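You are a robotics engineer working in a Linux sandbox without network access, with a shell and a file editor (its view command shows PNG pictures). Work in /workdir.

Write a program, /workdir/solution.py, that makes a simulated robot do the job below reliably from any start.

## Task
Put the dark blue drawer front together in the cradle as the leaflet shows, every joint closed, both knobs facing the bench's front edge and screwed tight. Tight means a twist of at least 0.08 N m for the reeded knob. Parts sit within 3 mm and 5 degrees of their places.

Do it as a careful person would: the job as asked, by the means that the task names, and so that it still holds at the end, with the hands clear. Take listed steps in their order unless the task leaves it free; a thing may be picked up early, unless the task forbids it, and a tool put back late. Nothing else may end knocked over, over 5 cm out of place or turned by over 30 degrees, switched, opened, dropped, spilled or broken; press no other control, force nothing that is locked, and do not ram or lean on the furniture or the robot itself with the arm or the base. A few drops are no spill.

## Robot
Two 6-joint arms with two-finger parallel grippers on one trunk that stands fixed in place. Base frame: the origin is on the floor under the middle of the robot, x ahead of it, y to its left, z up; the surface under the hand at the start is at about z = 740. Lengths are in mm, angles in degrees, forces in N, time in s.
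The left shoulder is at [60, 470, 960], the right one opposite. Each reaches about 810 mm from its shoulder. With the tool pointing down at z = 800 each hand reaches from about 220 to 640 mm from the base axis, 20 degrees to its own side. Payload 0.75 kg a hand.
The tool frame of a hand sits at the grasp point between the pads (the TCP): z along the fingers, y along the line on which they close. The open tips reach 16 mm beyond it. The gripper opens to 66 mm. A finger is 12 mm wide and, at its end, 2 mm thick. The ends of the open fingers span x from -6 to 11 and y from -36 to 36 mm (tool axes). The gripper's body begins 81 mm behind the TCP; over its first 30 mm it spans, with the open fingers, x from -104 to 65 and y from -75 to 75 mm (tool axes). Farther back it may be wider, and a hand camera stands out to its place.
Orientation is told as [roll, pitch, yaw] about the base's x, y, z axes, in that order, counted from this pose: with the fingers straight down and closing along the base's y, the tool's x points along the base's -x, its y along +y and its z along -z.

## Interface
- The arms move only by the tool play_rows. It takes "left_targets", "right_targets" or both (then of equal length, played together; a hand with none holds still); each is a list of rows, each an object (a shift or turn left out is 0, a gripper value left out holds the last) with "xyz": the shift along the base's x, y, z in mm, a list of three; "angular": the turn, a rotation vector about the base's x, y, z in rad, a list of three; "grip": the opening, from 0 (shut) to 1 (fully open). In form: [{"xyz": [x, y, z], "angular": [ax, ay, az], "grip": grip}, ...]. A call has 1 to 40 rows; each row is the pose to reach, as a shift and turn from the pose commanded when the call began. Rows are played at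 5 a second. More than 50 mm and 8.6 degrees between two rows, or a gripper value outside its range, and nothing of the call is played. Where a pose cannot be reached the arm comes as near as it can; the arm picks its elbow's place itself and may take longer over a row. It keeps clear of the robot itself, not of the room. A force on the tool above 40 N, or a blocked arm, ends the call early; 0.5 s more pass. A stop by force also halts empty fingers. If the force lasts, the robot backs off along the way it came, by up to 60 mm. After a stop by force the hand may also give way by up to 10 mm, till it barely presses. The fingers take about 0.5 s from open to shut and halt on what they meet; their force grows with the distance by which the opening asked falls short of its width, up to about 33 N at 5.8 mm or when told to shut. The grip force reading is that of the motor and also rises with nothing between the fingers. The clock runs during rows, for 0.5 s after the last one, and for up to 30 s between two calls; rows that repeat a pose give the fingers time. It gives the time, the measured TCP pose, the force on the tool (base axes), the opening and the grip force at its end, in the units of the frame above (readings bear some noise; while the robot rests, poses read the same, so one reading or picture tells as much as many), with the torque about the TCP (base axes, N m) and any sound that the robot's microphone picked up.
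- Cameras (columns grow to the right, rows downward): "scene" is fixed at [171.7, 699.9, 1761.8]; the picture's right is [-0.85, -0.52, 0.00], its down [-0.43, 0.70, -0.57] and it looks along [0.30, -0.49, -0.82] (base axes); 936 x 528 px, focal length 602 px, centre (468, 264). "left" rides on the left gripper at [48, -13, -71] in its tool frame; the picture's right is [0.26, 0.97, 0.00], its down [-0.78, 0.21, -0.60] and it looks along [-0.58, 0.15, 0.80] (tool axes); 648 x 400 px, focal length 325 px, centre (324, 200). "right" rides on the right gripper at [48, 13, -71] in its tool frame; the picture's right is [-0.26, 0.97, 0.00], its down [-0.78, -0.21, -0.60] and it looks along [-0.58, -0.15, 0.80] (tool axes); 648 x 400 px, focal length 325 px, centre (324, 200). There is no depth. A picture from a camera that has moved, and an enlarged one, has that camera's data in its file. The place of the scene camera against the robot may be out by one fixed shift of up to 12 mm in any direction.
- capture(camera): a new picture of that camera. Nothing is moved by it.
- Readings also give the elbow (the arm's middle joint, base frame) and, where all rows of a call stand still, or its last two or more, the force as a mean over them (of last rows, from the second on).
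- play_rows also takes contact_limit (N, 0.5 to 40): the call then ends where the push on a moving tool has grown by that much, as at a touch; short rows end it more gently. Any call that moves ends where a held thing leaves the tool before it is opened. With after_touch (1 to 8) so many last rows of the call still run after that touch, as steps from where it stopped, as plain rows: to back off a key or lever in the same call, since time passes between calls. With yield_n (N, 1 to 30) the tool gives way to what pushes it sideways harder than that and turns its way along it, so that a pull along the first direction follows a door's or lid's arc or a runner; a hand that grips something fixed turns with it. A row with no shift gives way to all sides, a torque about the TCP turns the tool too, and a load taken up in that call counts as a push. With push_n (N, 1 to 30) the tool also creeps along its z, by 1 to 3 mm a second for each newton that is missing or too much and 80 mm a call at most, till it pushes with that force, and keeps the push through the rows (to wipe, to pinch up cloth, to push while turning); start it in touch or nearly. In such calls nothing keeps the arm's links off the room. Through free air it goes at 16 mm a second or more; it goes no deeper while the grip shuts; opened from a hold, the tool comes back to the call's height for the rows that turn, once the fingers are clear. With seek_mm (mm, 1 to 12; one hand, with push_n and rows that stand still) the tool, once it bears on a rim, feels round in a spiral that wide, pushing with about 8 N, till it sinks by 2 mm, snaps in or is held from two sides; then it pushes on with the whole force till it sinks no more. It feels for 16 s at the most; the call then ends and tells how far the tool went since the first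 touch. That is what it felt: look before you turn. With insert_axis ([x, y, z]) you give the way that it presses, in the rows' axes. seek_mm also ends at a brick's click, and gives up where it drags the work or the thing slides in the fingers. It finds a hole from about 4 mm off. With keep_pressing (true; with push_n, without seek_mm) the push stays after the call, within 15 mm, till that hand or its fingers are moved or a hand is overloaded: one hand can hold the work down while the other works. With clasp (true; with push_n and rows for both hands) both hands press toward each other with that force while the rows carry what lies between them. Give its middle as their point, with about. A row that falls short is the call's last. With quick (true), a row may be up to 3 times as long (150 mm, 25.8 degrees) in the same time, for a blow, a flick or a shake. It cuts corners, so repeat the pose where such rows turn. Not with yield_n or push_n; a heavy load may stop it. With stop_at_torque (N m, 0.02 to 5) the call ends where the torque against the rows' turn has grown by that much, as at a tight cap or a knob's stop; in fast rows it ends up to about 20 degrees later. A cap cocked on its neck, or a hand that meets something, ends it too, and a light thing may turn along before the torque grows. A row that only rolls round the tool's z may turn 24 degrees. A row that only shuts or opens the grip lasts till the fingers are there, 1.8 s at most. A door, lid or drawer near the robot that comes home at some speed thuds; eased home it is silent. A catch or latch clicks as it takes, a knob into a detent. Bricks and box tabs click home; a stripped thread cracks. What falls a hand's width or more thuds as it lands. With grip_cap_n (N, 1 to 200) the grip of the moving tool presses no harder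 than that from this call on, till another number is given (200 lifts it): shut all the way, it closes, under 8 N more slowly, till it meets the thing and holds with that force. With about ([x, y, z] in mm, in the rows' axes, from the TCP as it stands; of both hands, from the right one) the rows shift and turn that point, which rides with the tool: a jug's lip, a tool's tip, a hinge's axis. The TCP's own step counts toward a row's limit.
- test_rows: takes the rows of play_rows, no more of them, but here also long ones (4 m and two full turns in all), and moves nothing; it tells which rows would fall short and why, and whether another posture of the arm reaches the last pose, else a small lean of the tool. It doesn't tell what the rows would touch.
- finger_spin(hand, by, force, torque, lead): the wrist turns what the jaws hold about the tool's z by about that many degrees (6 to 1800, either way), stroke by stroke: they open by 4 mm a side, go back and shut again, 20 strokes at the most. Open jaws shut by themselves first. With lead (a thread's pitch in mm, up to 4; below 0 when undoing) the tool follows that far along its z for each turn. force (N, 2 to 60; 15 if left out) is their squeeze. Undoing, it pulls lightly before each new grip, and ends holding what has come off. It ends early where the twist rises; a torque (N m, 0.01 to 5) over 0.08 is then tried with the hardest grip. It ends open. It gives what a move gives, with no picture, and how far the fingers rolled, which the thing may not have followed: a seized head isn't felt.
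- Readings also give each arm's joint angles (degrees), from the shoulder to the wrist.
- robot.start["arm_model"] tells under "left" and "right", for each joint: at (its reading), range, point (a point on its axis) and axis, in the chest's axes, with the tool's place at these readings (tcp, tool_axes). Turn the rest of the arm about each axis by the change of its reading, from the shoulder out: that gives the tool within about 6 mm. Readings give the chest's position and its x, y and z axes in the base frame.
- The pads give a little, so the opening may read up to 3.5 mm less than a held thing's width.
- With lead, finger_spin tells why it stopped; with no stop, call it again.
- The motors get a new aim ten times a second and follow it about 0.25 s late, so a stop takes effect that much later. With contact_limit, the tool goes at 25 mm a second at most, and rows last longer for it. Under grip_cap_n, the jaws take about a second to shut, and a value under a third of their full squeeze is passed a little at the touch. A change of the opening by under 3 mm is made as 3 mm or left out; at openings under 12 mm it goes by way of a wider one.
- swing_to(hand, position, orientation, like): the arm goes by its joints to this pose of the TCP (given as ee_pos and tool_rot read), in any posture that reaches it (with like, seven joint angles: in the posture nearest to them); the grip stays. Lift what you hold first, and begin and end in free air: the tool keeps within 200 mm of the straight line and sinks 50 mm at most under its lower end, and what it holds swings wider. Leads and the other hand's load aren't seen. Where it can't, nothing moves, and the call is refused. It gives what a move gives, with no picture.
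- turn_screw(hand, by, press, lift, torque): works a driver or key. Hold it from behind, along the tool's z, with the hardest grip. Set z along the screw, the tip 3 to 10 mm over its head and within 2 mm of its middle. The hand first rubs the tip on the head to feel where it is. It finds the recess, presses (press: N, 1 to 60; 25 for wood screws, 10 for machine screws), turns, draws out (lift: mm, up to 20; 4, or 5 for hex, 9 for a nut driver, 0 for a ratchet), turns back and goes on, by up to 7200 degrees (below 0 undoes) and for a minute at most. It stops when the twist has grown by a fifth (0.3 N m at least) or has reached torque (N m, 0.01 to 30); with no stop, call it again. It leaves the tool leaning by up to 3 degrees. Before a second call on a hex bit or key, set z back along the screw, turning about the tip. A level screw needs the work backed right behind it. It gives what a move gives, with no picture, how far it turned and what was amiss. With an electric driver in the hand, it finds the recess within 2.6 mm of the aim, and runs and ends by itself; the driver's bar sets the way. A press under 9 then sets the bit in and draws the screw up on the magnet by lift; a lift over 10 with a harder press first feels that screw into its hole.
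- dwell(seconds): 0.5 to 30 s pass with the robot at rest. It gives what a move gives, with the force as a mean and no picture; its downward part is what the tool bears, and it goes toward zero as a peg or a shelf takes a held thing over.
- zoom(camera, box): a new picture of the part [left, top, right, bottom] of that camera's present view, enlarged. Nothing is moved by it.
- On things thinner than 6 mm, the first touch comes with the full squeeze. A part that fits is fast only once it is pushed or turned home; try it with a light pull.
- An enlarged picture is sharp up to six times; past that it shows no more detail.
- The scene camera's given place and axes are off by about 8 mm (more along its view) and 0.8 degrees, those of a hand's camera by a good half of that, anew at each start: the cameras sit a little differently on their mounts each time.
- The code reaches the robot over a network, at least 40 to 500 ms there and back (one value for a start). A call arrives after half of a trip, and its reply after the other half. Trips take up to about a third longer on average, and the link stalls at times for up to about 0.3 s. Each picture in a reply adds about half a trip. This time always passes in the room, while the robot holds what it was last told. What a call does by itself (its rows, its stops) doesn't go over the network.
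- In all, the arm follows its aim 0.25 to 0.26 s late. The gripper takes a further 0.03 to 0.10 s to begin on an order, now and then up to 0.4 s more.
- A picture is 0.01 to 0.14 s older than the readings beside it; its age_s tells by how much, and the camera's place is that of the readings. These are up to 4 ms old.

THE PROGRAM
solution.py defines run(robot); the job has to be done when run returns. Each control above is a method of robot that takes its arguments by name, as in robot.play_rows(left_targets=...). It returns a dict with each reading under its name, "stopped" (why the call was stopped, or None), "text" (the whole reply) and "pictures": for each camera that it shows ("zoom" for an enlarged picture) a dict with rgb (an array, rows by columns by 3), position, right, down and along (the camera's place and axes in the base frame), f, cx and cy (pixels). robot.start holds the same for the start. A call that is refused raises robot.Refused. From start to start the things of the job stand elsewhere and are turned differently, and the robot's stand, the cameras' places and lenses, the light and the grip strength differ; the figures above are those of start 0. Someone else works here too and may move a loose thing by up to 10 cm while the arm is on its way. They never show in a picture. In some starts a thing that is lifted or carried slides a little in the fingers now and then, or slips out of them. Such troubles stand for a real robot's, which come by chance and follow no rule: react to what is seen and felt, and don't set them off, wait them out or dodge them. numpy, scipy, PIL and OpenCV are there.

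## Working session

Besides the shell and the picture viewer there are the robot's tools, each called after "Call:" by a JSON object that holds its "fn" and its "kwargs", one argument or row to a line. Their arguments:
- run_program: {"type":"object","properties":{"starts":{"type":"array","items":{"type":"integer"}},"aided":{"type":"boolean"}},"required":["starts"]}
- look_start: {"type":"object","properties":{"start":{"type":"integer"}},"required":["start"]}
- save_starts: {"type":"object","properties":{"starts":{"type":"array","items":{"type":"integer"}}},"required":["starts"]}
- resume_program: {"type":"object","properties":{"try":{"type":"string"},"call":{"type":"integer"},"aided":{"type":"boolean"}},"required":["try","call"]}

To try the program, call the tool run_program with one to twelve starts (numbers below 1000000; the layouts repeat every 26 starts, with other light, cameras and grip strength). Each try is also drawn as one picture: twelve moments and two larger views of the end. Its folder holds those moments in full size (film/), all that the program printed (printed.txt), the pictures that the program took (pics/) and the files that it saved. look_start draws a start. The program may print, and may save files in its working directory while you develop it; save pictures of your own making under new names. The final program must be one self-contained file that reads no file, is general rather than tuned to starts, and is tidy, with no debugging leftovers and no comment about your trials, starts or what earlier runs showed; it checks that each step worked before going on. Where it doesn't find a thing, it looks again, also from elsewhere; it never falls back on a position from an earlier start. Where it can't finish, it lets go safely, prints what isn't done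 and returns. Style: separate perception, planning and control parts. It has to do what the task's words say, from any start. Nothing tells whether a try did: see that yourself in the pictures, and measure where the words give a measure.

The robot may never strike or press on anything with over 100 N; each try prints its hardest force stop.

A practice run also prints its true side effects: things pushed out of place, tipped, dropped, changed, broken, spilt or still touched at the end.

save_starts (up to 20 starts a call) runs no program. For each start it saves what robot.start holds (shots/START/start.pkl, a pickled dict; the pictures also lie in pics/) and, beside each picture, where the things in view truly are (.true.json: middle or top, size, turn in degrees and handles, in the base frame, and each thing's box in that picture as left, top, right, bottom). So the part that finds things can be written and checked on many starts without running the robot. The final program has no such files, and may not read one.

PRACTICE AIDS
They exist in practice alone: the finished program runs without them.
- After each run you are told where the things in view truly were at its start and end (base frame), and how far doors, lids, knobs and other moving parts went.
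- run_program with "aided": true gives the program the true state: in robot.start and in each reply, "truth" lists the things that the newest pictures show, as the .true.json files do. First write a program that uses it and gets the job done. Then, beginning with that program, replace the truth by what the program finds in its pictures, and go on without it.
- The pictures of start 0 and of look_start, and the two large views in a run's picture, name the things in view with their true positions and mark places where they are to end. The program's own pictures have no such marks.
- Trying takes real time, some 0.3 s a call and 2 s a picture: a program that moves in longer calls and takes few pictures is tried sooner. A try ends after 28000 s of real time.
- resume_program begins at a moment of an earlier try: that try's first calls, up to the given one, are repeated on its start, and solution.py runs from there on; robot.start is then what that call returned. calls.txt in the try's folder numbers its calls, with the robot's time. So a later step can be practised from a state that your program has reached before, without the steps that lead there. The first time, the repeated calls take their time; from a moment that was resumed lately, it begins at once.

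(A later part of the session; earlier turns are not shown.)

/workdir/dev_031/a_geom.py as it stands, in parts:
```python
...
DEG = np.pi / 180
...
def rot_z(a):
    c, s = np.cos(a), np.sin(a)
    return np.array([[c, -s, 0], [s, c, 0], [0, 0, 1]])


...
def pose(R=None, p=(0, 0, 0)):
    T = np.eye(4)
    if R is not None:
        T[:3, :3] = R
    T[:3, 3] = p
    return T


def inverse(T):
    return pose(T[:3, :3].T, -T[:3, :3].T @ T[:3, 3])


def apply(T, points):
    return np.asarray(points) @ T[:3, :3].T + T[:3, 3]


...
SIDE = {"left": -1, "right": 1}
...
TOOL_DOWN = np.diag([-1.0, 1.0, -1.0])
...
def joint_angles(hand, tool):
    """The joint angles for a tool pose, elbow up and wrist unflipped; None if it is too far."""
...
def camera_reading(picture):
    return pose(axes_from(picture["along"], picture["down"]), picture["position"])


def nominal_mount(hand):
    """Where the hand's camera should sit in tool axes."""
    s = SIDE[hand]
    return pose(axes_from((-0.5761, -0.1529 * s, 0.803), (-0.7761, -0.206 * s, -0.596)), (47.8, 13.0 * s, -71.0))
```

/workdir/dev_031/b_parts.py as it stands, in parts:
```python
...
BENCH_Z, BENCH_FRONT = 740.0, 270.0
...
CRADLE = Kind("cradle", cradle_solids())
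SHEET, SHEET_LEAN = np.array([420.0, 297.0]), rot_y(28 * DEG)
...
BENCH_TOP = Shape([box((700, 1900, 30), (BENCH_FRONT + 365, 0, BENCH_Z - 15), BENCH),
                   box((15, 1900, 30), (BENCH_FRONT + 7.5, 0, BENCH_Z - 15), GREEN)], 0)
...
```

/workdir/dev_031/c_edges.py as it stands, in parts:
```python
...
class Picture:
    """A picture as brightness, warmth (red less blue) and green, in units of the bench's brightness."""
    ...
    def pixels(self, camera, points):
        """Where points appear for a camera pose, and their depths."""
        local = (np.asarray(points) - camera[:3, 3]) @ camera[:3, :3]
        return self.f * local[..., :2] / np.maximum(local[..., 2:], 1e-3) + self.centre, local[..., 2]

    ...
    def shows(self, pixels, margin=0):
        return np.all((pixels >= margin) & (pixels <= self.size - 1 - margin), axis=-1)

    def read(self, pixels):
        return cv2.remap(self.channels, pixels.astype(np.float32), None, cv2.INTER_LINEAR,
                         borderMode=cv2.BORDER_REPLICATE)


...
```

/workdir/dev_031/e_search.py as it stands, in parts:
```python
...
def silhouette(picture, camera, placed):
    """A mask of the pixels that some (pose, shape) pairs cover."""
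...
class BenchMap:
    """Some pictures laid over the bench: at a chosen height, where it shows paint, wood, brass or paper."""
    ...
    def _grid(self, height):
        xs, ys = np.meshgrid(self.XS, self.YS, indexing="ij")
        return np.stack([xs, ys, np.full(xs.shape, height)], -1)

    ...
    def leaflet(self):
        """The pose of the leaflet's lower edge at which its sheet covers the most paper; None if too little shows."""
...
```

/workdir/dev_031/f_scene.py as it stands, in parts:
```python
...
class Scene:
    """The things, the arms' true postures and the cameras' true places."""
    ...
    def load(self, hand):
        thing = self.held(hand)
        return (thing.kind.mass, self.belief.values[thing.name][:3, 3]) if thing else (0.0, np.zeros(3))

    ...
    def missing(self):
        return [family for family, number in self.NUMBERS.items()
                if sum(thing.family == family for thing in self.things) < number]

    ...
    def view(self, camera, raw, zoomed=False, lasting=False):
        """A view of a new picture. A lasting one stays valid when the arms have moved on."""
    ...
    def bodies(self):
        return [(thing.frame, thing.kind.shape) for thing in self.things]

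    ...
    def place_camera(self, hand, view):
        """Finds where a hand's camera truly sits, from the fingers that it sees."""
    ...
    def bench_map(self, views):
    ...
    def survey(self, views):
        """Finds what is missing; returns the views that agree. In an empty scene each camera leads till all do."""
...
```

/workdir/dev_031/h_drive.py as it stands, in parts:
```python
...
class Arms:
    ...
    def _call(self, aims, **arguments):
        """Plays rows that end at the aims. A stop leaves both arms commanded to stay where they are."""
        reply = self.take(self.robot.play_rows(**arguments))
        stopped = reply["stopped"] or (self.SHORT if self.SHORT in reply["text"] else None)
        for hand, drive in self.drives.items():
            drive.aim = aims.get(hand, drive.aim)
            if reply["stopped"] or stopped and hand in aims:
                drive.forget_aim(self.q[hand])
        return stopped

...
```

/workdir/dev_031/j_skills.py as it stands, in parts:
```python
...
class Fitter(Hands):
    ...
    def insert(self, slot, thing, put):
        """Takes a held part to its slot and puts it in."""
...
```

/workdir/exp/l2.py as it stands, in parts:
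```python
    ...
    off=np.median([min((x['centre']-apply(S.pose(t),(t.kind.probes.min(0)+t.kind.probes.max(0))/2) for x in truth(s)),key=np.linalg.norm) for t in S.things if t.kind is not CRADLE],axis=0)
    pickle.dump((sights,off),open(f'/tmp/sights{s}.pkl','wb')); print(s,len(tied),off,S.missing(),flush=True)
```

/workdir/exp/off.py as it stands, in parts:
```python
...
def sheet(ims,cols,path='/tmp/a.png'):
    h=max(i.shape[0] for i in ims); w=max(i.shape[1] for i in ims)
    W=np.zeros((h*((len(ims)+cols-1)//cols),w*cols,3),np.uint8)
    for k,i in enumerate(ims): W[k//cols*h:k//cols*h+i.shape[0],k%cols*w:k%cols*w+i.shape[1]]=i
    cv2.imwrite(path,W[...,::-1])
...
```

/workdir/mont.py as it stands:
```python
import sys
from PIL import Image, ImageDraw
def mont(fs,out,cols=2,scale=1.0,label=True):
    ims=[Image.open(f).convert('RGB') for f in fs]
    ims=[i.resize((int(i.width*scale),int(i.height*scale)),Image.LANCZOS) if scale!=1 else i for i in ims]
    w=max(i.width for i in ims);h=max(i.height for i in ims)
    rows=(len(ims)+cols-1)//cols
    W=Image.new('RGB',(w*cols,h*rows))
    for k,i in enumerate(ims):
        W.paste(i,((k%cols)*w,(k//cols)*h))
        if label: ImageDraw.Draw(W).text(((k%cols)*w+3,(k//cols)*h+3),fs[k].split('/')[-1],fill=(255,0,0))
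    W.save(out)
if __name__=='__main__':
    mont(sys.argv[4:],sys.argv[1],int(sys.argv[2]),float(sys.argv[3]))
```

View /tmp/a.png

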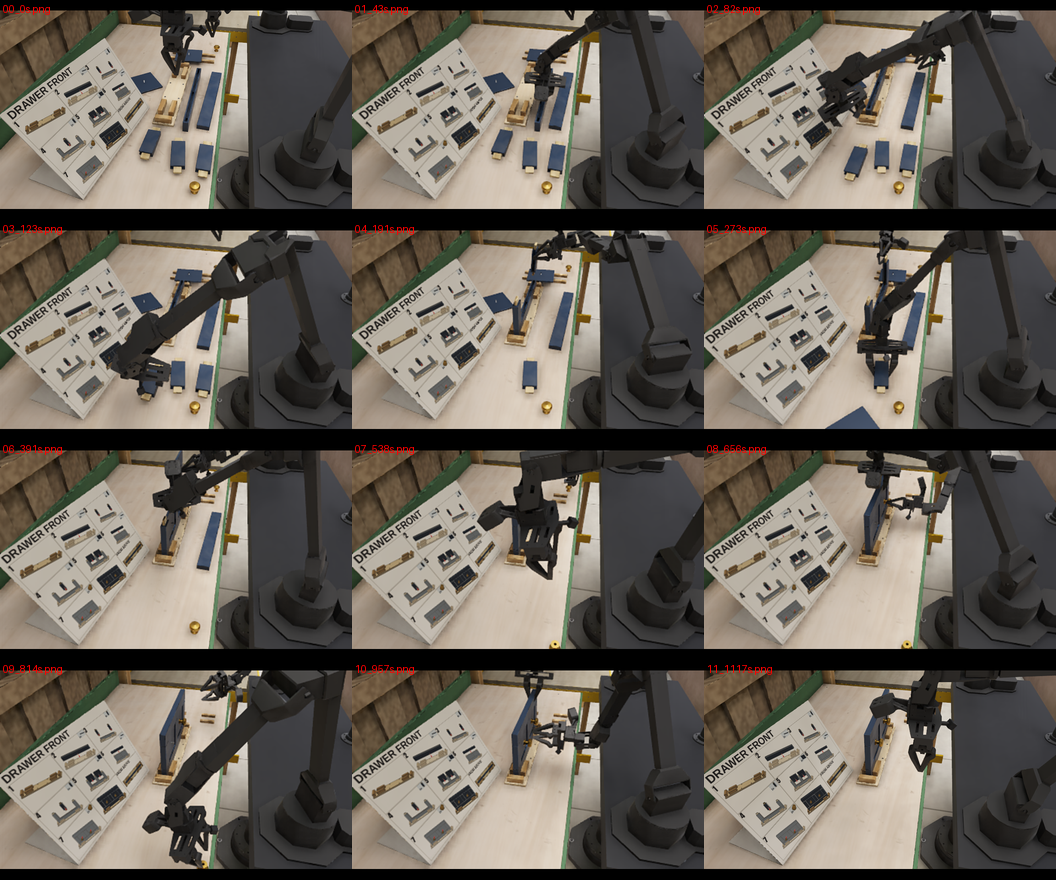

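```bash
cd /workdir/runs/031_start148 && awk '$2>=186 && $2<=275' calls.txt | tr '\n' ';' | sed 's/play_rows/R/g; s/capture/C/g'; echo; python3 - <<'EOF'
import json,glob
for f in sorted(glob.glob('pics/*.json')):
    n=int(f[5:8])
    if 150<=n<=235:
        j=json.load(open(f)); print(f[5:-5],j['position'],end=' | ')
EOF
```

```text
120 190.6 s R;121 190.8 s C;122 192.1 s R;123 197.0 s R;124 199.2 s R;125 199.3 s C;126 199.6 s zoom;127 200.6 s R;128 201.4 s R;129 202.2 s R;130 202.4 s C;131 202.6 s zoom;132 203.9 s R;133 204.1 s C;134 204.2 s zoom;135 205.2 s R;136 206.1 s R;137 207.0 s R;138 207.1 s C;139 207.3 s zoom;140 208.3 s R;141 209.1 s R;142 209.2 s C;143 209.4 s zoom;144 210.8 s R;145 211.8 s R;146 212.0 s C;147 212.2 s zoom;148 213.3 s R;149 213.5 s C;150 213.7 s zoom;151 214.6 s R;152 215.9 s R;153 217.9 s R;154 218.0 s C;155 218.2 s C;156 225.3 s R;157 225.4 s C;158 226.8 s R;159 226.9 s C;160 228.2 s R;161 229.0 s R;162 229.9 s R;163 231.1 s R;164 233.0 s R;165 233.1 s C;166 245.7 s R;167 249.1 s R;168 249.2 s C;169 254.2 s R;170 254.3 s C;171 255.4 s R;172 256.3 s R;173 257.5 s R;174 259.7 s R;175 259.8 s C;176 267.9 s R;177 268.0 s C;178 269.4 s R;179 269.5 s C;180 270.8 s R;181 271.6 s R;182 273.4 s R;
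153_left [379.9, -72.9, 881.7] | 154_zoom [560.2, -250.6, 884.1] | 156_left [378.4, -72.1, 874.7] | 157_zoom [560.5, -250.4, 884.1] | 161_left [382.6, -72.0, 875.3] | 162_zoom [560.9, -250.0, 884.3] | 165_left [382.1, -73.0, 876.3] | 166_zoom [561.1, -249.9, 884.2] | 169_left [380.8, -73.2, 865.5] | 170_zoom [561.2, -249.7, 884.1] | 173_left [381.4, -72.9, 867.9] | 174_zoom [561.2, -249.6, 884.0] | 178_left [333.1, -73.8, 875.5] | 179_right [561.2, -249.4, 883.6] | 182_left [522.5, 96.7, 840.0] | 184_left [530.3, 90.7, 810.4] | 190_left [534.1, 88.7, 829.6] | 194_left [328.9, 651.0, 834.3] | 196_left [344.4, 588.3, 807.8] | 202_left [331.1, 584.7, 846.2] | 204_left [372.5, 436.2, 884.0] | 206_left [370.9, 439.0, 857.2] | 212_left [372.2, 441.8, 881.6] | 214_left [387.0, 84.4, 877.2] | 218_left [385.9, 84.7, 852.6] | 219_zoom [524.1, -263.9, 897.7] | 221_left [387.5, 86.1, 844.0] | 222_zoom [523.9, -263.9, 897.9] | 224_left [387.9, 86.1, 837.1] | 225_zoom [523.7, -263.9, 898.2] | 227_left [388.1, 86.3, 835.1] | 228_zoom [523.5, -263.6, 898.5] | 230_left [388.3, 85.8, 827.4] | 231_zoom [523.4, -263.6, 898.8] | 233_left [387.5, 86.1, 823.0] | 234_zoom [523.3, -263.5, 899.3] | 
```

```bash
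cd /workdir/runs/031_start148/pics && python3 /workdir/mont.py /tmp/a.png 3 0.7 182_left.png 184_left.png 190_left.png 194_left.png 196_left.png 202_left.png
```

```text
(no output)
```

View /tmp/a.png

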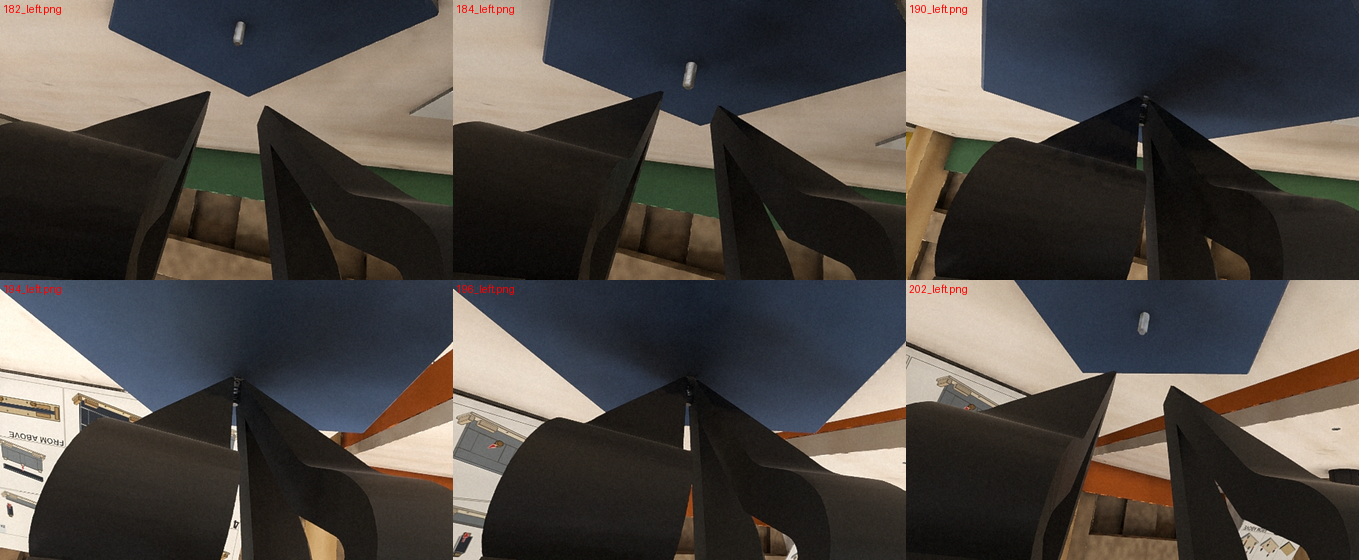

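```bash
cd /workdir && cat exp/off.py; cat runs/031_start148/pics/003_*.json; ls runs/031_start148/pics | head -24 | tr '\n' ' '
```

```text
import os,sys,pickle,json,time,glob
for f in sorted(glob.glob('/workdir/'+os.environ.get('DEV','dev')+'/[a-y]_*.py')): exec(compile(open(f).read(),f,'exec'))
np.set_printoptions(precision=2,suppress=True,linewidth=190)
def overlay_k(rgb,E,shift=None,k=1,gam=0.7):
    im=cv2.resize((255*(rgb/255.)**gam).astype(np.uint8),None,fx=k,fy=k,interpolation=cv2.INTER_CUBIC)
    for e in E:
        sh=np.zeros_like(e.pixels) if shift is None else shift
        if hasattr(e,'offsets'): w,t=e.misfit(sh,np.full(len(sh),1.5))
        else: t=np.ones(len(sh))
        for u,n,tt,f in zip(e.pixels+sh,e.normal,t,e.firm):
            c=((0,255,0) if f else (0,220,255)) if tt>0.2 else (255,0,0)
            a=((u+0.5)*k-0.5); tn=np.array([n[1],-n[0]])*2*k
            cv2.line(im,tuple((16*(a-tn)).astype(int).tolist()),tuple((16*(a+tn)).astype(int).tolist()),c,1,cv2.LINE_AA,4)
    return im
def sheet(ims,cols,path='/tmp/a.png'):
    h=max(i.shape[0] for i in ims); w=max(i.shape[1] for i in ims)
    W=np.zeros((h*((len(ims)+cols-1)//cols),w*cols,3),np.uint8)
    for k,i in enumerate(ims): W[k//cols*h:k//cols*h+i.shape[0],k%cols*w:k%cols*w+i.shape[1]]=i
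    cv2.imwrite(path,W[...,::-1])
def truth(s):
    th={}
    for f in glob.glob(f'/workdir/shots/{s%26}/pics/*.true.json'):
        for t in json.load(open(f))['things']: th[(t['name'],tuple(t['centre']))]=t
    return [t for t in th.values() if t['name']!='leaflet']
def compare(S,s):
    tr=truth(s); o=[]
    for t in S.things:
        T=S.pose(t); c=apply(T,(t.kind.probes.min(0)+t.kind.probes.max(0))/2)
        if t.family=='cradle': o.append('cradle %s %.1f'%(T[:2,3].round(1),np.degrees(np.arctan2(T[1,0],T[0,0])))); continue
        m=min(tr,key=lambda x:np.linalg.norm(x['centre']-c)); o.append('%s/%s%s'%(t.family[:2],m['name'].split()[-1][:2],(c-m['centre']).round(0).astype(int)))
    return ' '.join(o)
def readq(r): return {h:joint_angles(h,tool_reading(r,h)) for h in SIDE},{h:r[h+'_grip_width'] for h in SIDE}

def load(path):
    """scene, views, extra of a stashed look or survey"""
    S,V,X=loads(open(path,'rb').read()); S.__dict__.setdefault('fallen',set()); d=os.path.dirname(path)
    calls=[int(l.split()[0]) for l in open(d+'/calls.txt') if 'capture' in l or 'zoom' in l]
    files=dict(zip(calls[::-1],sorted(glob.glob(d+'/pics/*.png'),key=lambda f:int(os.path.basename(f).split('_')[0]))[::-1]))
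    for v in V:
        f=[files[v.picture.call]]
        rgb=cv2.imread(f[0])[...,::-1]; p=Picture(dict(v.picture.info,rgb=rgb),v.picture.balance); p.rgb=rgb; p.info=v.picture.info; p.call=v.picture.call; v.picture=p
    return S,V,X
{"position": [299.3, 618.2, 1105.0], "right": [-0.25, 0.9667, 0.0553], "down": [0.8872, 0.2059, 0.4128], "along": [0.3877, 0.1522, -0.9092], "f": 324.9, "cx": 324.0, "cy": 200.0, "age_s": 0.026}000_left.json 000_left.png 000_right.json 000_right.png 000_scene.json 000_scene.png 002_scene.json 002_scene.png 003_left.json 003_left.png 004_right.json 004_right.png 006_left.json 006_left.png 007_right.json 007_right.png 010_scene.json 010_scene.png 011_left.json 011_left.png 012_right.json 012_right.png 015_left.json 015_left.png 
```

```bash
cd /workdir && cat > exp/r1.py <<'EOF'
"""first survey of a no-debug run from its pictures: r1.py rundir"""
import sys; sys.path.insert(0,'/workdir/exp')
from off import *
def raw(f):
    j=json.load(open(f[:-4]+'.json')); j['rgb']=cv2.imread(f)[...,::-1]; return j
def tool_of(hand,j): return camera_reading(j)@inverse(nominal_mount(hand))
def rpy(T):
    R=T[:3,:3]@TOOL_DOWN.T
    return [np.degrees(np.arctan2(R[2,1],R[2,2])),np.degrees(-np.arcsin(R[2,0])),np.degrees(np.arctan2(R[1,0],R[0,0]))]
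def first_survey(d):
    P={c:raw(f'{d}/pics/000_{c}.png') for c in ('scene','left','right')}
    start={'pictures':P}
    for h in SIDE:
        T=tool_of(h,P[h]); start[h+'_ee_pos']=T[:3,3]; start[h+'_tool_rot']=rpy(T)
    S=Scene(start); op={h:66.0 for h in SIDE}
    S.read({h:joint_angles(h,tool_of(h,P[h])) for h in SIDE},op)
    for h in SIDE: S.place_camera(h,S.view(h,P[h]))
    fs=[f for f in sorted(glob.glob(d+'/pics/*.png')) if '/000_' not in f][:8]; V=[]
    for grp in (fs[:3],fs[3:5],fs[5:8]):
        R={f[:-4].split('_')[-1]:raw(f) for f in grp}
        S.read({h:joint_angles(h,tool_of(h,R[h])) for h in SIDE},op)
        V+=[S.view(c,R[c],False,True) for c in R]
    return S,V,S.survey(V)
if __name__=='__main__':
    for d in sys.argv[1:]:
        S,V,tied=first_survey(d); L=S.bench_map(tied).leaflet()
        print(d,len(tied),S.missing(),None if L is None else (apply(L,(0,0,SHEET[1]/2)).round(),L[:3,3].round(),round(np.degrees(np.arctan2(-L[0,1],L[1,1])),1)),flush=True)
    if L is not None:
        ims=[]
        for v in V:
            im=np.ascontiguousarray(v.picture.rgb.copy()); cam=S.belief.pose(v.camera)
            c=apply(L,[(0,-210,0),(0,210,0),(0,210,297),(0,-210,297)]); pts=np.vstack([np.linspace(a,b,30) for a,b in zip(c,np.roll(c,1,0))])
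            px,dp=v.picture.pixels(cam,pts)
            for u in px[dp>0]: cv2.circle(im,tuple(np.clip(u,-5000,5000).astype(int).tolist()),2,(255,0,0),-1)
            ims.append(cv2.resize(im,None,fx=300/im.shape[0],fy=300/im.shape[0]))
        sheet(ims,3)
EOF
python3 exp/r1.py runs/031_start152 runs/031_start143 runs/031_start139 runs/031_start133 runs/031_start148
```

```text
runs/031_start152 8 [] (array([685., 471., 871.]), array([615., 474., 740.]), np.float64(-3.0))
runs/031_start143 8 [] (array([689., 227., 871.]), array([621., 238., 740.]), np.float64(-9.0))
runs/031_start139 8 [] (array([621., 492., 871.]), array([551., 492., 740.]), np.float64(-0.0))
runs/031_start133 8 [] (array([714., 325., 871.]), array([645., 314., 740.]), np.float64(9.8))
runs/031_start148 8 [] (array([688., 408., 871.]), array([619., 405., 740.]), np.float64(2.2))
```

View /tmp/a.png

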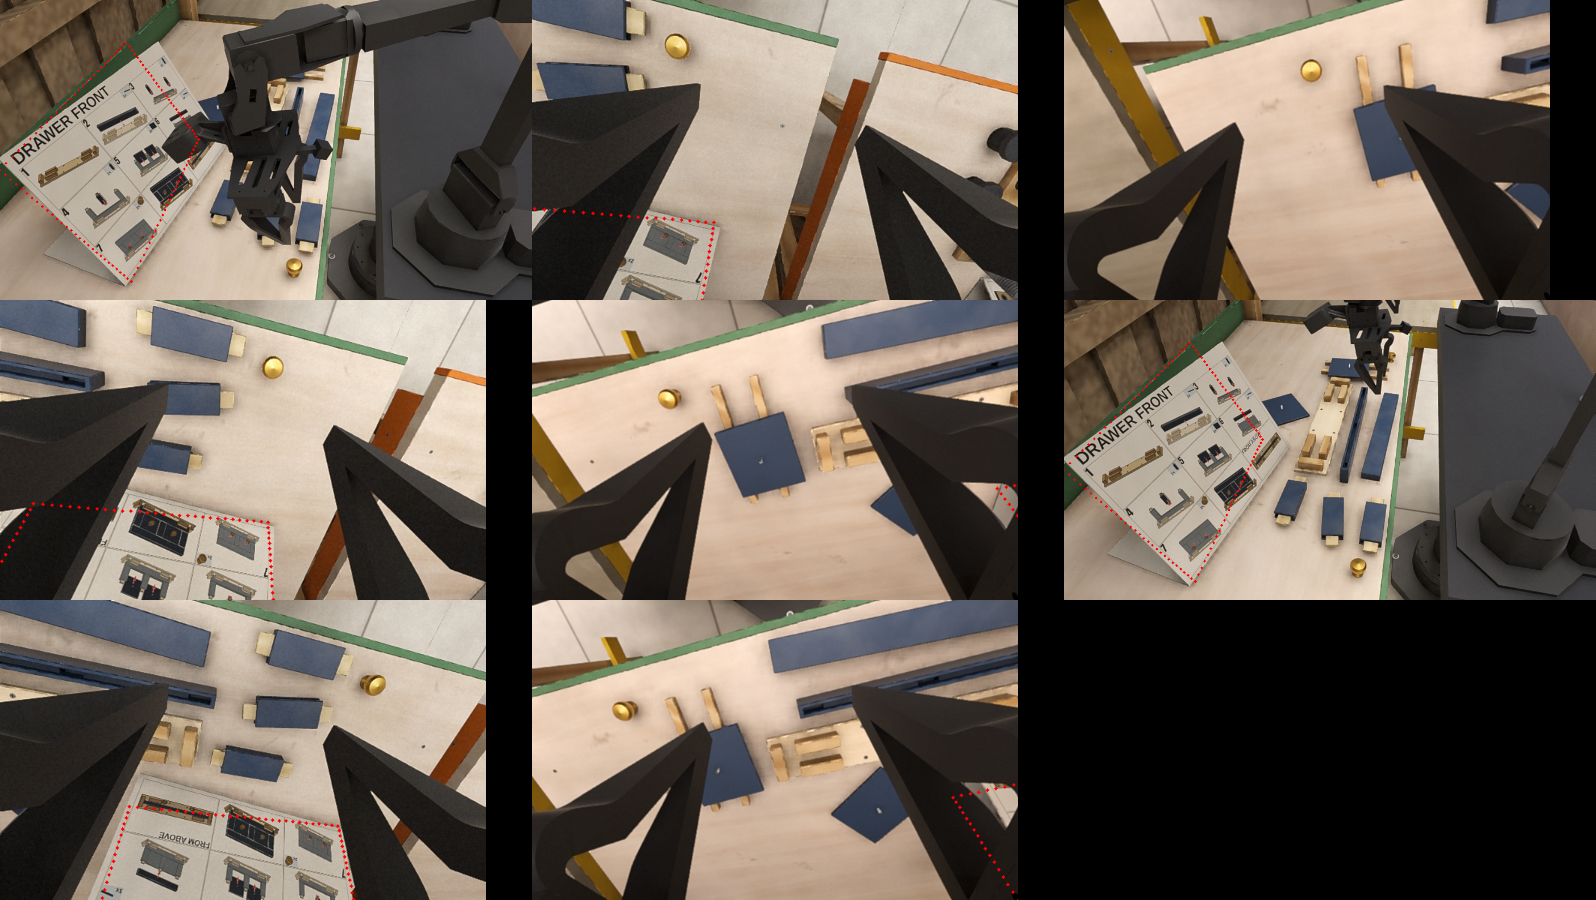

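```bash
cd /workdir && python3 - <<'EOF'
import json,glob
L={}
for s in range(26):
    for f in glob.glob(f'shots/{s}/pics/*.true.json'):
        for t in json.load(open(f))['things']:
            if t['name']=='leaflet': L[s]=t
print(len(L)); 
for s,t in L.items(): print(s,{k:v for k,v in t.items() if k not in('box','name')})
EOF
ls -d runs/*/ | wc -l; ls runs | cut -c1-3 | uniq -c
cat > exp/r2.py <<'EOF'
"""cache the sights of first surveys"""
import sys; sys.path.insert(0,'/workdir/exp')
from r1 import *
os.makedirs('/tmp/sights',exist_ok=True)
for d in sys.argv[1:]:
    out='/tmp/sights/%s.pkl'%os.path.basename(d.rstrip('/'))
    if os.path.exists(out): continue
    try:
        S,V,tied=first_survey(d)
    except Exception as e:
        print(d,'failed',repr(e)); continue
    rows=[]
    for v in tied:
        camera=S.belief.pose(v.camera)
        placed=[(S.belief.pose(f),s) for f,s in v.bodies+S.bodies() if s is not BENCH_TOP and s is not CRADLE.shape]
        rows.append((dict(v.picture.info,rgb=np.ascontiguousarray(v.picture.rgb)),camera,silhouette(v.picture,camera,placed)))
    pickle.dump(rows,open(out,'wb')); print(d,len(tied),S.missing(),flush=True)
EOF
(python3 exp/r2.py runs/031_* runs/029_* runs/026_* > /tmp/r2a.log 2>&1 &) ; python3 exp/r2.py runs/030_* runs/028_* > /tmp/r2b.log 2>&1; cat /tmp/r2b.log | tr '\n' ';'
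```

```text
15
3 {'centre': [732.0, 324.0, 873.0], 'size': [420.0, 193.0, 265.0], 'yaw': -80.0, 'tilt': 0, 'foot_top_z': [740.0, 1005.0]}
5 {'centre': [779.0, 445.0, 873.0], 'size': [420.0, 193.0, 265.0], 'yaw': -77.0, 'tilt': 0, 'foot_top_z': [740.0, 1005.0]}
9 {'centre': [632.0, 497.0, 873.0], 'size': [420.0, 193.0, 265.0], 'yaw': -91.0, 'tilt': 0, 'foot_top_z': [740.0, 1005.0]}
10 {'centre': [722.0, 370.0, 873.0], 'size': [420.0, 193.0, 265.0], 'yaw': -98.0, 'tilt': 0, 'foot_top_z': [740.0, 1005.0]}
11 {'centre': [780.0, 386.0, 873.0], 'size': [420.0, 193.0, 265.0], 'yaw': -78.0, 'tilt': 0, 'foot_top_z': [740.0, 1005.0]}
13 {'centre': [711.0, 207.0, 873.0], 'size': [420.0, 193.0, 265.0], 'yaw': -99.0, 'tilt': 0, 'foot_top_z': [740.0, 1005.0]}
14 {'centre': [770.0, 338.0, 873.0], 'size': [420.0, 193.0, 265.0], 'yaw': -86.0, 'tilt': 0, 'foot_top_z': [740.0, 1005.0]}
15 {'centre': [695.0, 476.0, 873.0], 'size': [420.0, 193.0, 265.0], 'yaw': -108.0, 'tilt': 0, 'foot_top_z': [740.0, 1005.0]}
16 {'centre': [735.0, 353.0, 873.0], 'size': [420.0, 193.0, 265.0], 'yaw': -78.0, 'tilt': 0, 'foot_top_z': [740.0, 1005.0]}
18 {'centre': [675.0, 398.0, 873.0], 'size': [420.0, 193.0, 265.0], 'yaw': -100.0, 'tilt': 0, 'foot_top_z': [740.0, 1005.0]}
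19 {'centre': [644.0, 482.0, 873.0], 'size': [420.0, 193.0, 265.0], 'yaw': -84.0, 'tilt': 0, 'foot_top_z': [740.0, 1005.0]}
20 {'centre': [653.0, 363.0, 873.0], 'size': [420.0, 193.0, 265.0], 'yaw': -90.0, 'tilt': 0, 'foot_top_z': [740.0, 1005.0]}
21 {'centre': [713.0, 336.0, 873.0], 'size': [420.0, 193.0, 265.0], 'yaw': -77.0, 'tilt': 0, 'foot_top_z': [740.0, 1005.0]}
22 {'centre': [706.0, 469.0, 873.0], 'size': [420.0, 193.0, 265.0], 'yaw': -94.0, 'tilt': 0, 'foot_top_z': [740.0, 1005.0]}
24 {'centre': [721.0, 341.0, 873.0], 'size': [420.0, 193.0, 265.0], 'yaw': -71.0, 'tilt': 0, 'foot_top_z': [740.0, 1005.0]}
74
      1 003
      1 004
      1 005
      4 006
      1 007
      1 008
      4 009
     12 026
      1 027
     12 028
     12 029
     12 030
     12 031
runs/030_start104 8 [];runs/030_start106 8 [];runs/030_start109 8 [];runs/030_start110 8 [];runs/030_start112 8 [];runs/030_start114 8 [];runs/030_start119 8 [];runs/030_start121 8 [];runs/030_start123 8 [];runs/030_start124 8 [];runs/030_start125 8 [];runs/030_start129 8 [];runs/028_start52 8 [];runs/028_start53 8 [];runs/028_start54 8 [];runs/028_start55 8 [];runs/028_start56 8 [];runs/028_start57 8 [];runs/028_start58 8 [];runs/028_start60 8 [];runs/028_start62 8 [];runs/028_start65 8 [];runs/028_start75 8 [];runs/028_start76 8 [];
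```

```bash
cd /workdir && sleep 120; cat /tmp/r2a.log | tr '\n' ';'; cat > exp/r3.py <<'EOF'
"""leaflet estimates against the truth"""
import sys; sys.path.insert(0,'/workdir/exp')
from off import *
TL={}
for s in range(26):
    for f in glob.glob(f'/workdir/shots/{s}/pics/*.true.json'):
        for t in json.load(open(f))['things']:
            if t['name']=='leaflet': TL[s]=t
def true_leaflet(s):
    t=TL.get(s%26)
    if not t: return None
    R=rot_z((t['yaw']+90)*DEG); return pose(R@SHEET_LEAN,np.r_[t['centre'][:2],BENCH_Z]-R@(FOOT,0,0))
FOOT=90
def sights(f):
    out=[]
    for raw,cam,mask in pickle.load(open(f,'rb')):
        p=Picture(raw); p.rgb=raw['rgb']; out.append((p,cam,mask))
    return out
def show(B,Ls,path='/tmp/a.png'):
    ims=[]
    for picture,cam,col in B.layers:
        for im in (np.ascontiguousarray(picture.rgb.copy()),np.dstack([(255*col[...,3]).astype(np.uint8)]*2+[(120*col[...,4]).astype(np.uint8)])):
            for L,c0 in zip(Ls,((255,0,0),(0,200,0))):
                if L is None: continue
                c=apply(L,[(0,-210,0),(0,210,0),(0,210,297),(0,-210,297)]); pts=np.vstack([np.linspace(a,b,30) for a,b in zip(c,np.roll(c,1,0))])
                px,dp=picture.pixels(cam,pts)
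                for u in px[dp>0]: cv2.circle(im,tuple(np.clip(u,-5000,5000).astype(int).tolist()),2,c0,-1)
            ims.append(cv2.resize(im,None,fx=220/im.shape[0],fy=220/im.shape[0],interpolation=cv2.INTER_AREA))
    sheet(ims,4,path)
if __name__=='__main__':
    fs=sorted(glob.glob('/tmp/sights/*%s.pkl'%(sys.argv[1] if len(sys.argv)>1 else '')),key=lambda f:int(f.split('start')[1][:-4])%26)
    for f in fs:
        s=int(f.split('start')[1][:-4]); B=BenchMap(sights(f)); t0=time.time(); L=B.leaflet(); T=true_leaflet(s)
        d=''
        if L is not None and T is not None:
            c=np.array([(0,-210,0),(0,210,0)]); d=((apply(L,c)-apply(T,c))@rot_z(np.arctan2(-T[0,1],T[1,1])))[:,:2].round().ravel()
        print(os.path.basename(f)[:-4],s%26,None if L is None else (L[:2,3].round().tolist(),round(float(np.degrees(np.arctan2(-L[0,1],L[1,1]))),1)),d,'%.1fs'%(time.time()-t0),flush=True)
    if len(fs)==1: show(B,[L,T])
EOF
python3 exp/r3.py
```

```text
runs/031_start131 8 [];runs/031_start133 8 [];runs/031_start134 8 [];runs/031_start137 8 [];runs/031_start139 8 [];runs/031_start141 8 [];runs/031_start142 8 [];runs/031_start143 8 [];runs/031_start144 8 [];runs/031_start146 8 [];runs/031_start148 8 [];runs/031_start152 8 [];runs/029_start100 8 [];runs/029_start79 8 [];runs/029_start81 8 [];runs/029_start82 8 [];runs/029_start85 8 [];runs/029_start87 8 [];runs/029_start89 8 [];runs/029_start90 8 [];runs/029_start92 8 [];runs/029_start94 8 [];runs/029_start96 8 [];runs/029_start98 8 [];runs/026_start32 8 [];runs/026_start33 8 [];runs/026_start35 8 [];runs/026_start36 8 [];runs/026_start37 8 [];runs/026_start39 8 [];runs/026_start41 8 [];runs/026_start43 8 [];runs/026_start48 8 [];runs/026_start49 8 [];runs/026_start50 8 [];runs/026_start51 8 [];028_start52 0 ([679.0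, 465.0], -15.7)  0.4s
030_start104 0 ([677.0, 466.0], -15.8)  0.3s
029_start79 1 ([724.0, 460.0], -9.8)  0.3s
031_start131 1 ([724.0, 444.0], -8.2)  0.3s
028_start53 1 ([737.0, 455.0], -9.7)  0.3s
030_start106 2 ([634.0, 306.0], -4.5)  0.3s
028_start54 2 ([645.0, 292.0], -0.0)  0.3s
031_start133 3 ([645.0, 314.0], 9.8) [2. 5. 3. 5.] 0.3s
029_start81 3 ([651.0, 308.0], 10.5) [ 9. -1.  5. -1.] 0.4s
028_start55 3 ([649.0, 316.0], 10.5) [9. 7. 5. 7.] 0.3s
028_start56 4 ([692.0, 238.0], -17.3)  0.3s
031_start134 4 ([698.0, 240.0], -18.0)  0.3s
029_start82 4 ([694.0, 238.0], -18.0)  0.3s
030_start109 5 ([688.0, 421.0], 13.5) [-2. -3. -6. -3.] 0.3s
028_start57 5 ([690.0, 418.0], 12.0) [-6. -6.  1. -6.] 0.3s
028_start58 6 ([698.0, 498.0], 2.2)  0.3s
026_start32 6 ([699.0, 499.0], -0.7)  0.3s
030_start110 6 ([699.0, 500.0], 0.8)  0.3s
026_start33 7 ([696.0, 337.0], 12.0)  0.3s
031_start137 7 ([698.0, 334.0], 12.7)  0.3s
029_start85 7 ([684.0, 345.0], 11.2)  0.3s
028_start60 8 ([735.0, 236.0], 3.7)  0.3s
030_start112 8 ([741.0, 226.0], 3.0)  0.3s
031_start139 9 ([551.0, 492.0], -0.0) [13. -6.  6. -6.] 0.4s
029_start87 9 ([549.0, 502.0], -0.8) [8. 4. 7. 4.] 0.3s
026_start35 9 ([553.0, 502.0], -1.5) [ 9.  4. 13.  4.] 0.3s
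030_start114 10 ([628.0, 379.0], -4.5) [  9.  -4. -17.  -5.] 0.3s
028_start62 10 ([632.0, 387.0], -4.5) [ 11.   5. -15.   4.] 0.3s
026_start36 10 ([632.0, 382.0], -6.0) [ 7. -1. -8. -1.] 0.3s
029_start89 11 ([688.0, 382.0], 10.5) [-6. 15.  5. 15.] 0.3s
031_start141 11 ([698.0, 374.0], 12.0) [7. 5. 7. 5.] 0.3s
026_start37 11 ([694.0, 382.0], 12.7) [ 7. 14.  2. 14.] 0.3s
029_start90 12 ([707.0, 216.0], 6.0)  0.3s
031_start142 12 ([707.0, 218.0], 4.5)  0.3s
026_start39 13 ([619.0, 219.0], -7.5) [ 2. -2. -9. -2.] 0.3s
028_start65 13 ([630.0, 228.0], -9.0) [7. 8. 7. 8.] 0.3s
031_start143 13 ([621.0, 238.0], -9.0) [-4. 16. -4. 16.] 0.3s
029_start92 14 ([684.0, 340.0], 5.2) [9. 8. 0. 7.] 0.3s
031_start144 14 ([688.0, 342.0], 3.0) [ 5. 10. 12. 10.] 0.3s
030_start119 15 ([608.0, 496.0], -15.8) [ 9. -7. -8. -8.] 0.3s
026_start41 15 ([613.0, 506.0], -18.0) [3. 3. 3. 3.] 0.3s
031_start146 16 ([660.0, 328.0], 12.8) [14. -8.  9. -8.] 0.3s
029_start94 16 ([660.0, 334.0], 12.0) [13. -3. 13. -3.] 0.3s
026_start43 17 ([739.0, 371.0], 4.5)  0.3s
030_start121 17 ([739.0, 375.0], 2.2)  0.3s
029_start96 18 ([587.0, 418.0], -9.0) [ 3.  5. -4.  5.] 0.4s
031_start148 18 ([619.0, 405.0], 2.2) [ 78.   2. -11.  -8.] 0.4s
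030_start123 19 ([559.0, 469.0], 6.8) [ 7. -4.  1. -4.] 0.4s
030_start124 20 ([606.0, 362.0], 15.7) [100.   6. -14.  -9.] 0.3s
029_start98 20 ([564.0, 365.0], 2.2) [10.  3. -7.  2.] 0.3s
030_start125 21 ([639.0, 318.0], 13.5) [16. -1. 12. -1.] 0.3s
029_start100 22 ([619.0, 472.0], -3.0) [ 6. -3. -1. -3.] 0.3s
031_start152 22 ([615.0, 474.0], -3.0) [ 3. -1. -5. -1.] 0.4s
026_start48 22 ([619.0, 474.0], -3.0) [ 6. -1. -1. -1.] 0.4s
026_start49 23 ([656.0, 353.0], -0.0)  0.3s
028_start75 23 ([656.0, 357.0], 0.7)  0.3s
028_start76 24 ([638.0, 328.0], 19.5) [ 8. 14.  5. 14.] 0.3s
026_start50 24 ([639.0, 320.0], 19.5) [8. 7. 4. 7.] 0.3s
030_start129 25 ([742.0, 342.0], 4.5)  0.4s
026_start51 25 ([737.0, 340.0], 5.2)  0.3s
```

```bash
cd /workdir && python3 exp/r3.py start124; cp /tmp/a.png /tmp/b.png; python3 exp/r3.py start148
```

```text
030_start124 20 ([606.0, 362.0], 15.7) [100.   6. -14.  -9.] 0.4s
031_start148 18 ([619.0, 405.0], 2.2) [ 78.   2. -11.  -8.] 0.4s
```

View /tmp/a.png

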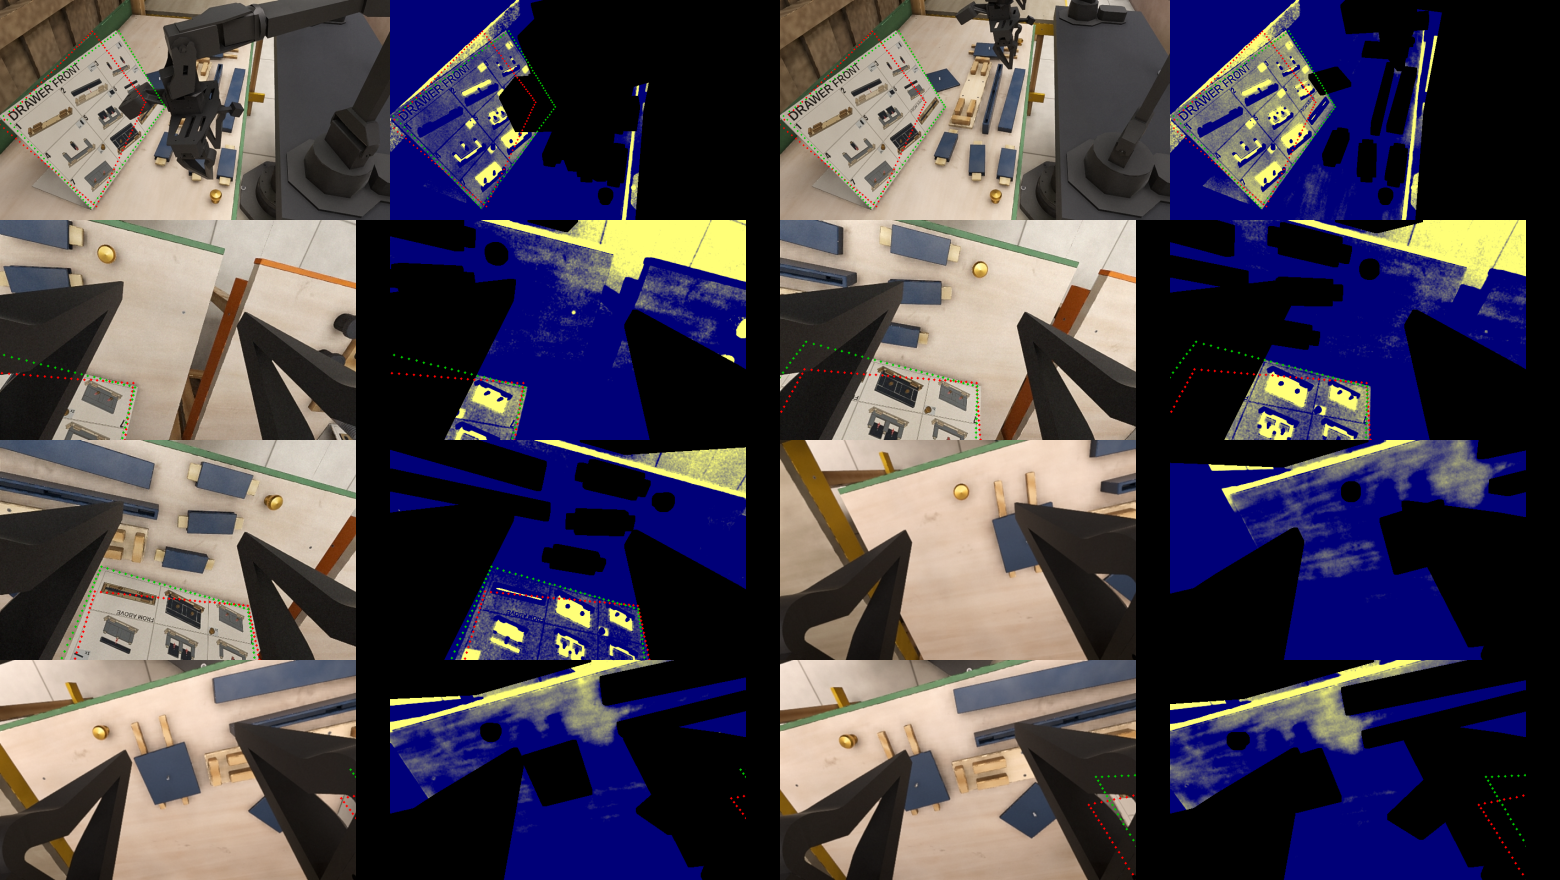

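```bash
cd /workdir && cat > exp/r4.py <<'EOF'
import sys; sys.path.insert(0,'/workdir/exp')
from r3 import *
import collections
def layers(sg):
    out=[]; B=BenchMap([]); grid=B._grid(BENCH_Z)[15::6,::6]
    for picture,camera,hidden in sg:
        free=1-cv2.dilate(hidden,np.ones((7,7),np.uint8))
        px,depth=picture.pixels(camera,grid); px=px[picture.shows(px)&(depth>0)].astype(int); px=px[free[px[:,1],px[:,0]]>0]
        if len(px)>5:
            ch=picture.channels; samples=ch[px[:,1],px[:,0]]; bench=np.median(samples[samples[:,0]>=np.median(samples[:,0])],axis=0)
            out.append((picture,camera,ch[...,0]/bench[0],ch[...,1]/(ch[...,0]+0.02)-bench[1]/(bench[0]+0.02),free))
    return out
def est(L,fn):
    maps=[(p,c,cv2.blur((fn(l,w)*free).astype(np.float32),(7,7))) for p,c,l,w,free in L]
    def marks(places):
        turn,scores=places[:,2:]*DEG,0
        points=np.dstack([places[:,:1]+np.cos(turn)*x-np.sin(turn)*y,places[:,1:2]+np.sin(turn)*x+np.cos(turn)*y,0*turn+z+BENCH_Z])
        for picture,camera,paper in maps:
            px,depth=picture.pixels(camera,points.astype(np.float32))
            scores=scores+(cv2.remap(paper,px.astype(np.float32),None,cv2.INTER_LINEAR)*(depth>0))@weights
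        return scores
    grid=np.array(list(itertools.product([0],np.arange(-250,251,25)*1.0,np.arange(-37,335,24.7))))
    inside=(np.abs(grid[:,1])<SHEET[0]/2)&(np.abs(grid[:,2]-SHEET[1]/2)<SHEET[1]/2)
    (x,y,z),weights=SHEET_LEAN@grid.T,np.where(inside,1,-1)/inside.sum()
    places=np.array(list(itertools.product(range(480,860,30),range(-690,700,45),range(-30,31,12))),float)
    for scale in (1,0.5,0.25,0.12):
        best=places[np.argsort(-marks(places))[:4]]
        places=np.vstack([p+scale*np.array([15,22,6])*(np.indices((3,3,3)).reshape(3,-1).T-1) for p in best])
    s=marks(places); return places[s.argmax()],s.max()
def med(w,k=5): return cv2.medianBlur(w.astype(np.float32),k)
V={'old':lambda l,w:np.clip(-w/0.07,0,1)-0.35,
   'a':lambda l,w:np.clip(-w/0.04,0,1)-0.35,
   'b':lambda l,w:np.clip(-med(w)/0.03,0,1)-0.4,
   'c':lambda l,w:np.clip(-med(w)/0.04,0,1)-0.25,
   'd':lambda l,w:cv2.morphologyEx(np.clip(-med(w)/0.04,0,1),cv2.MORPH_CLOSE,np.ones((15,15),np.uint8))-0.4,
   'e':lambda l,w:cv2.morphologyEx(np.clip(-med(w)/0.05,0,1),cv2.MORPH_CLOSE,np.ones((21,21),np.uint8))-0.35,
   'f':lambda l,w:np.clip(-med(w)/0.02,0,1)-0.4,
}
if __name__=='__main__':
    R=collections.defaultdict(list); c=np.array([(0,-210,0),(0,210,0)])
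    for f in sorted(glob.glob('/tmp/sights/*.pkl')):
        s=int(f.split('start')[1][:-4]); L=layers(sights(f))
        for k,fn in V.items():
            (x,y,t),sc=est(L,fn); R[k].append((s,apply(pose(rot_z(t*DEG),(x,y,740)),c)[:,:2].ravel(),sc))
    for k,rows in R.items():
        E=[]
        for s,p,sc in rows:
            T=true_leaflet(s); ref=apply(T,c)[:,:2].ravel() if T is not None else np.median([q for kk in R for s2,q,_ in R[kk] if s2%26==s%26],axis=0)
            E.append(p-ref)
        E=np.array(E); m=np.abs(E).max(1); o=np.argsort(-m)[:5]
        print(k,'mean',E.mean(0).round(),'sd',E.std(0).round(),'worst',[(rows[i][0],int(m[i])) for i in o],'least score %.2f'%min(r[2] for r in rows))
EOF
python3 exp/r4.py
```

```text
old mean [ 7.  1. -0.  1.] sd [16.  7.  7.  6.] worst [(124, 99), (148, 76), (114, 17), (54, 16), (143, 16)] least score 0.61
a mean [ 5.  2. -1.  2.] sd [17.  7.  7.  6.] worst [(124, 99), (148, 76), (114, 17), (89, 17), (143, 16)] least score 1.03
b mean [ 5.  2. -1.  2.] sd [17.  6.  7.  6.] worst [(124, 99), (148, 76), (85, 18), (114, 17), (89, 17)] least score 1.15
c mean [ 4.  2. -1.  2.] sd [17.  6.  7.  6.] worst [(124, 99), (148, 74), (85, 18), (89, 18), (114, 17)] least score 1.18
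d mean [3. 3. 4. 3.] sd [17.  7. 19.  7.] worst [(139, 144), (85, 18), (53, 16), (144, 16), (124, 16)] least score 1.24
e mean [3. 3. 4. 3.] sd [18.  7. 19.  7.] worst [(139, 141), (85, 18), (53, 16), (144, 16), (124, 16)] least score 1.24
f mean [ 5.  2. -1.  2.] sd [17.  7.  7.  7.] worst [(124, 99), (148, 76), (85, 18), (114, 17), (89, 17)] least score 1.22
```

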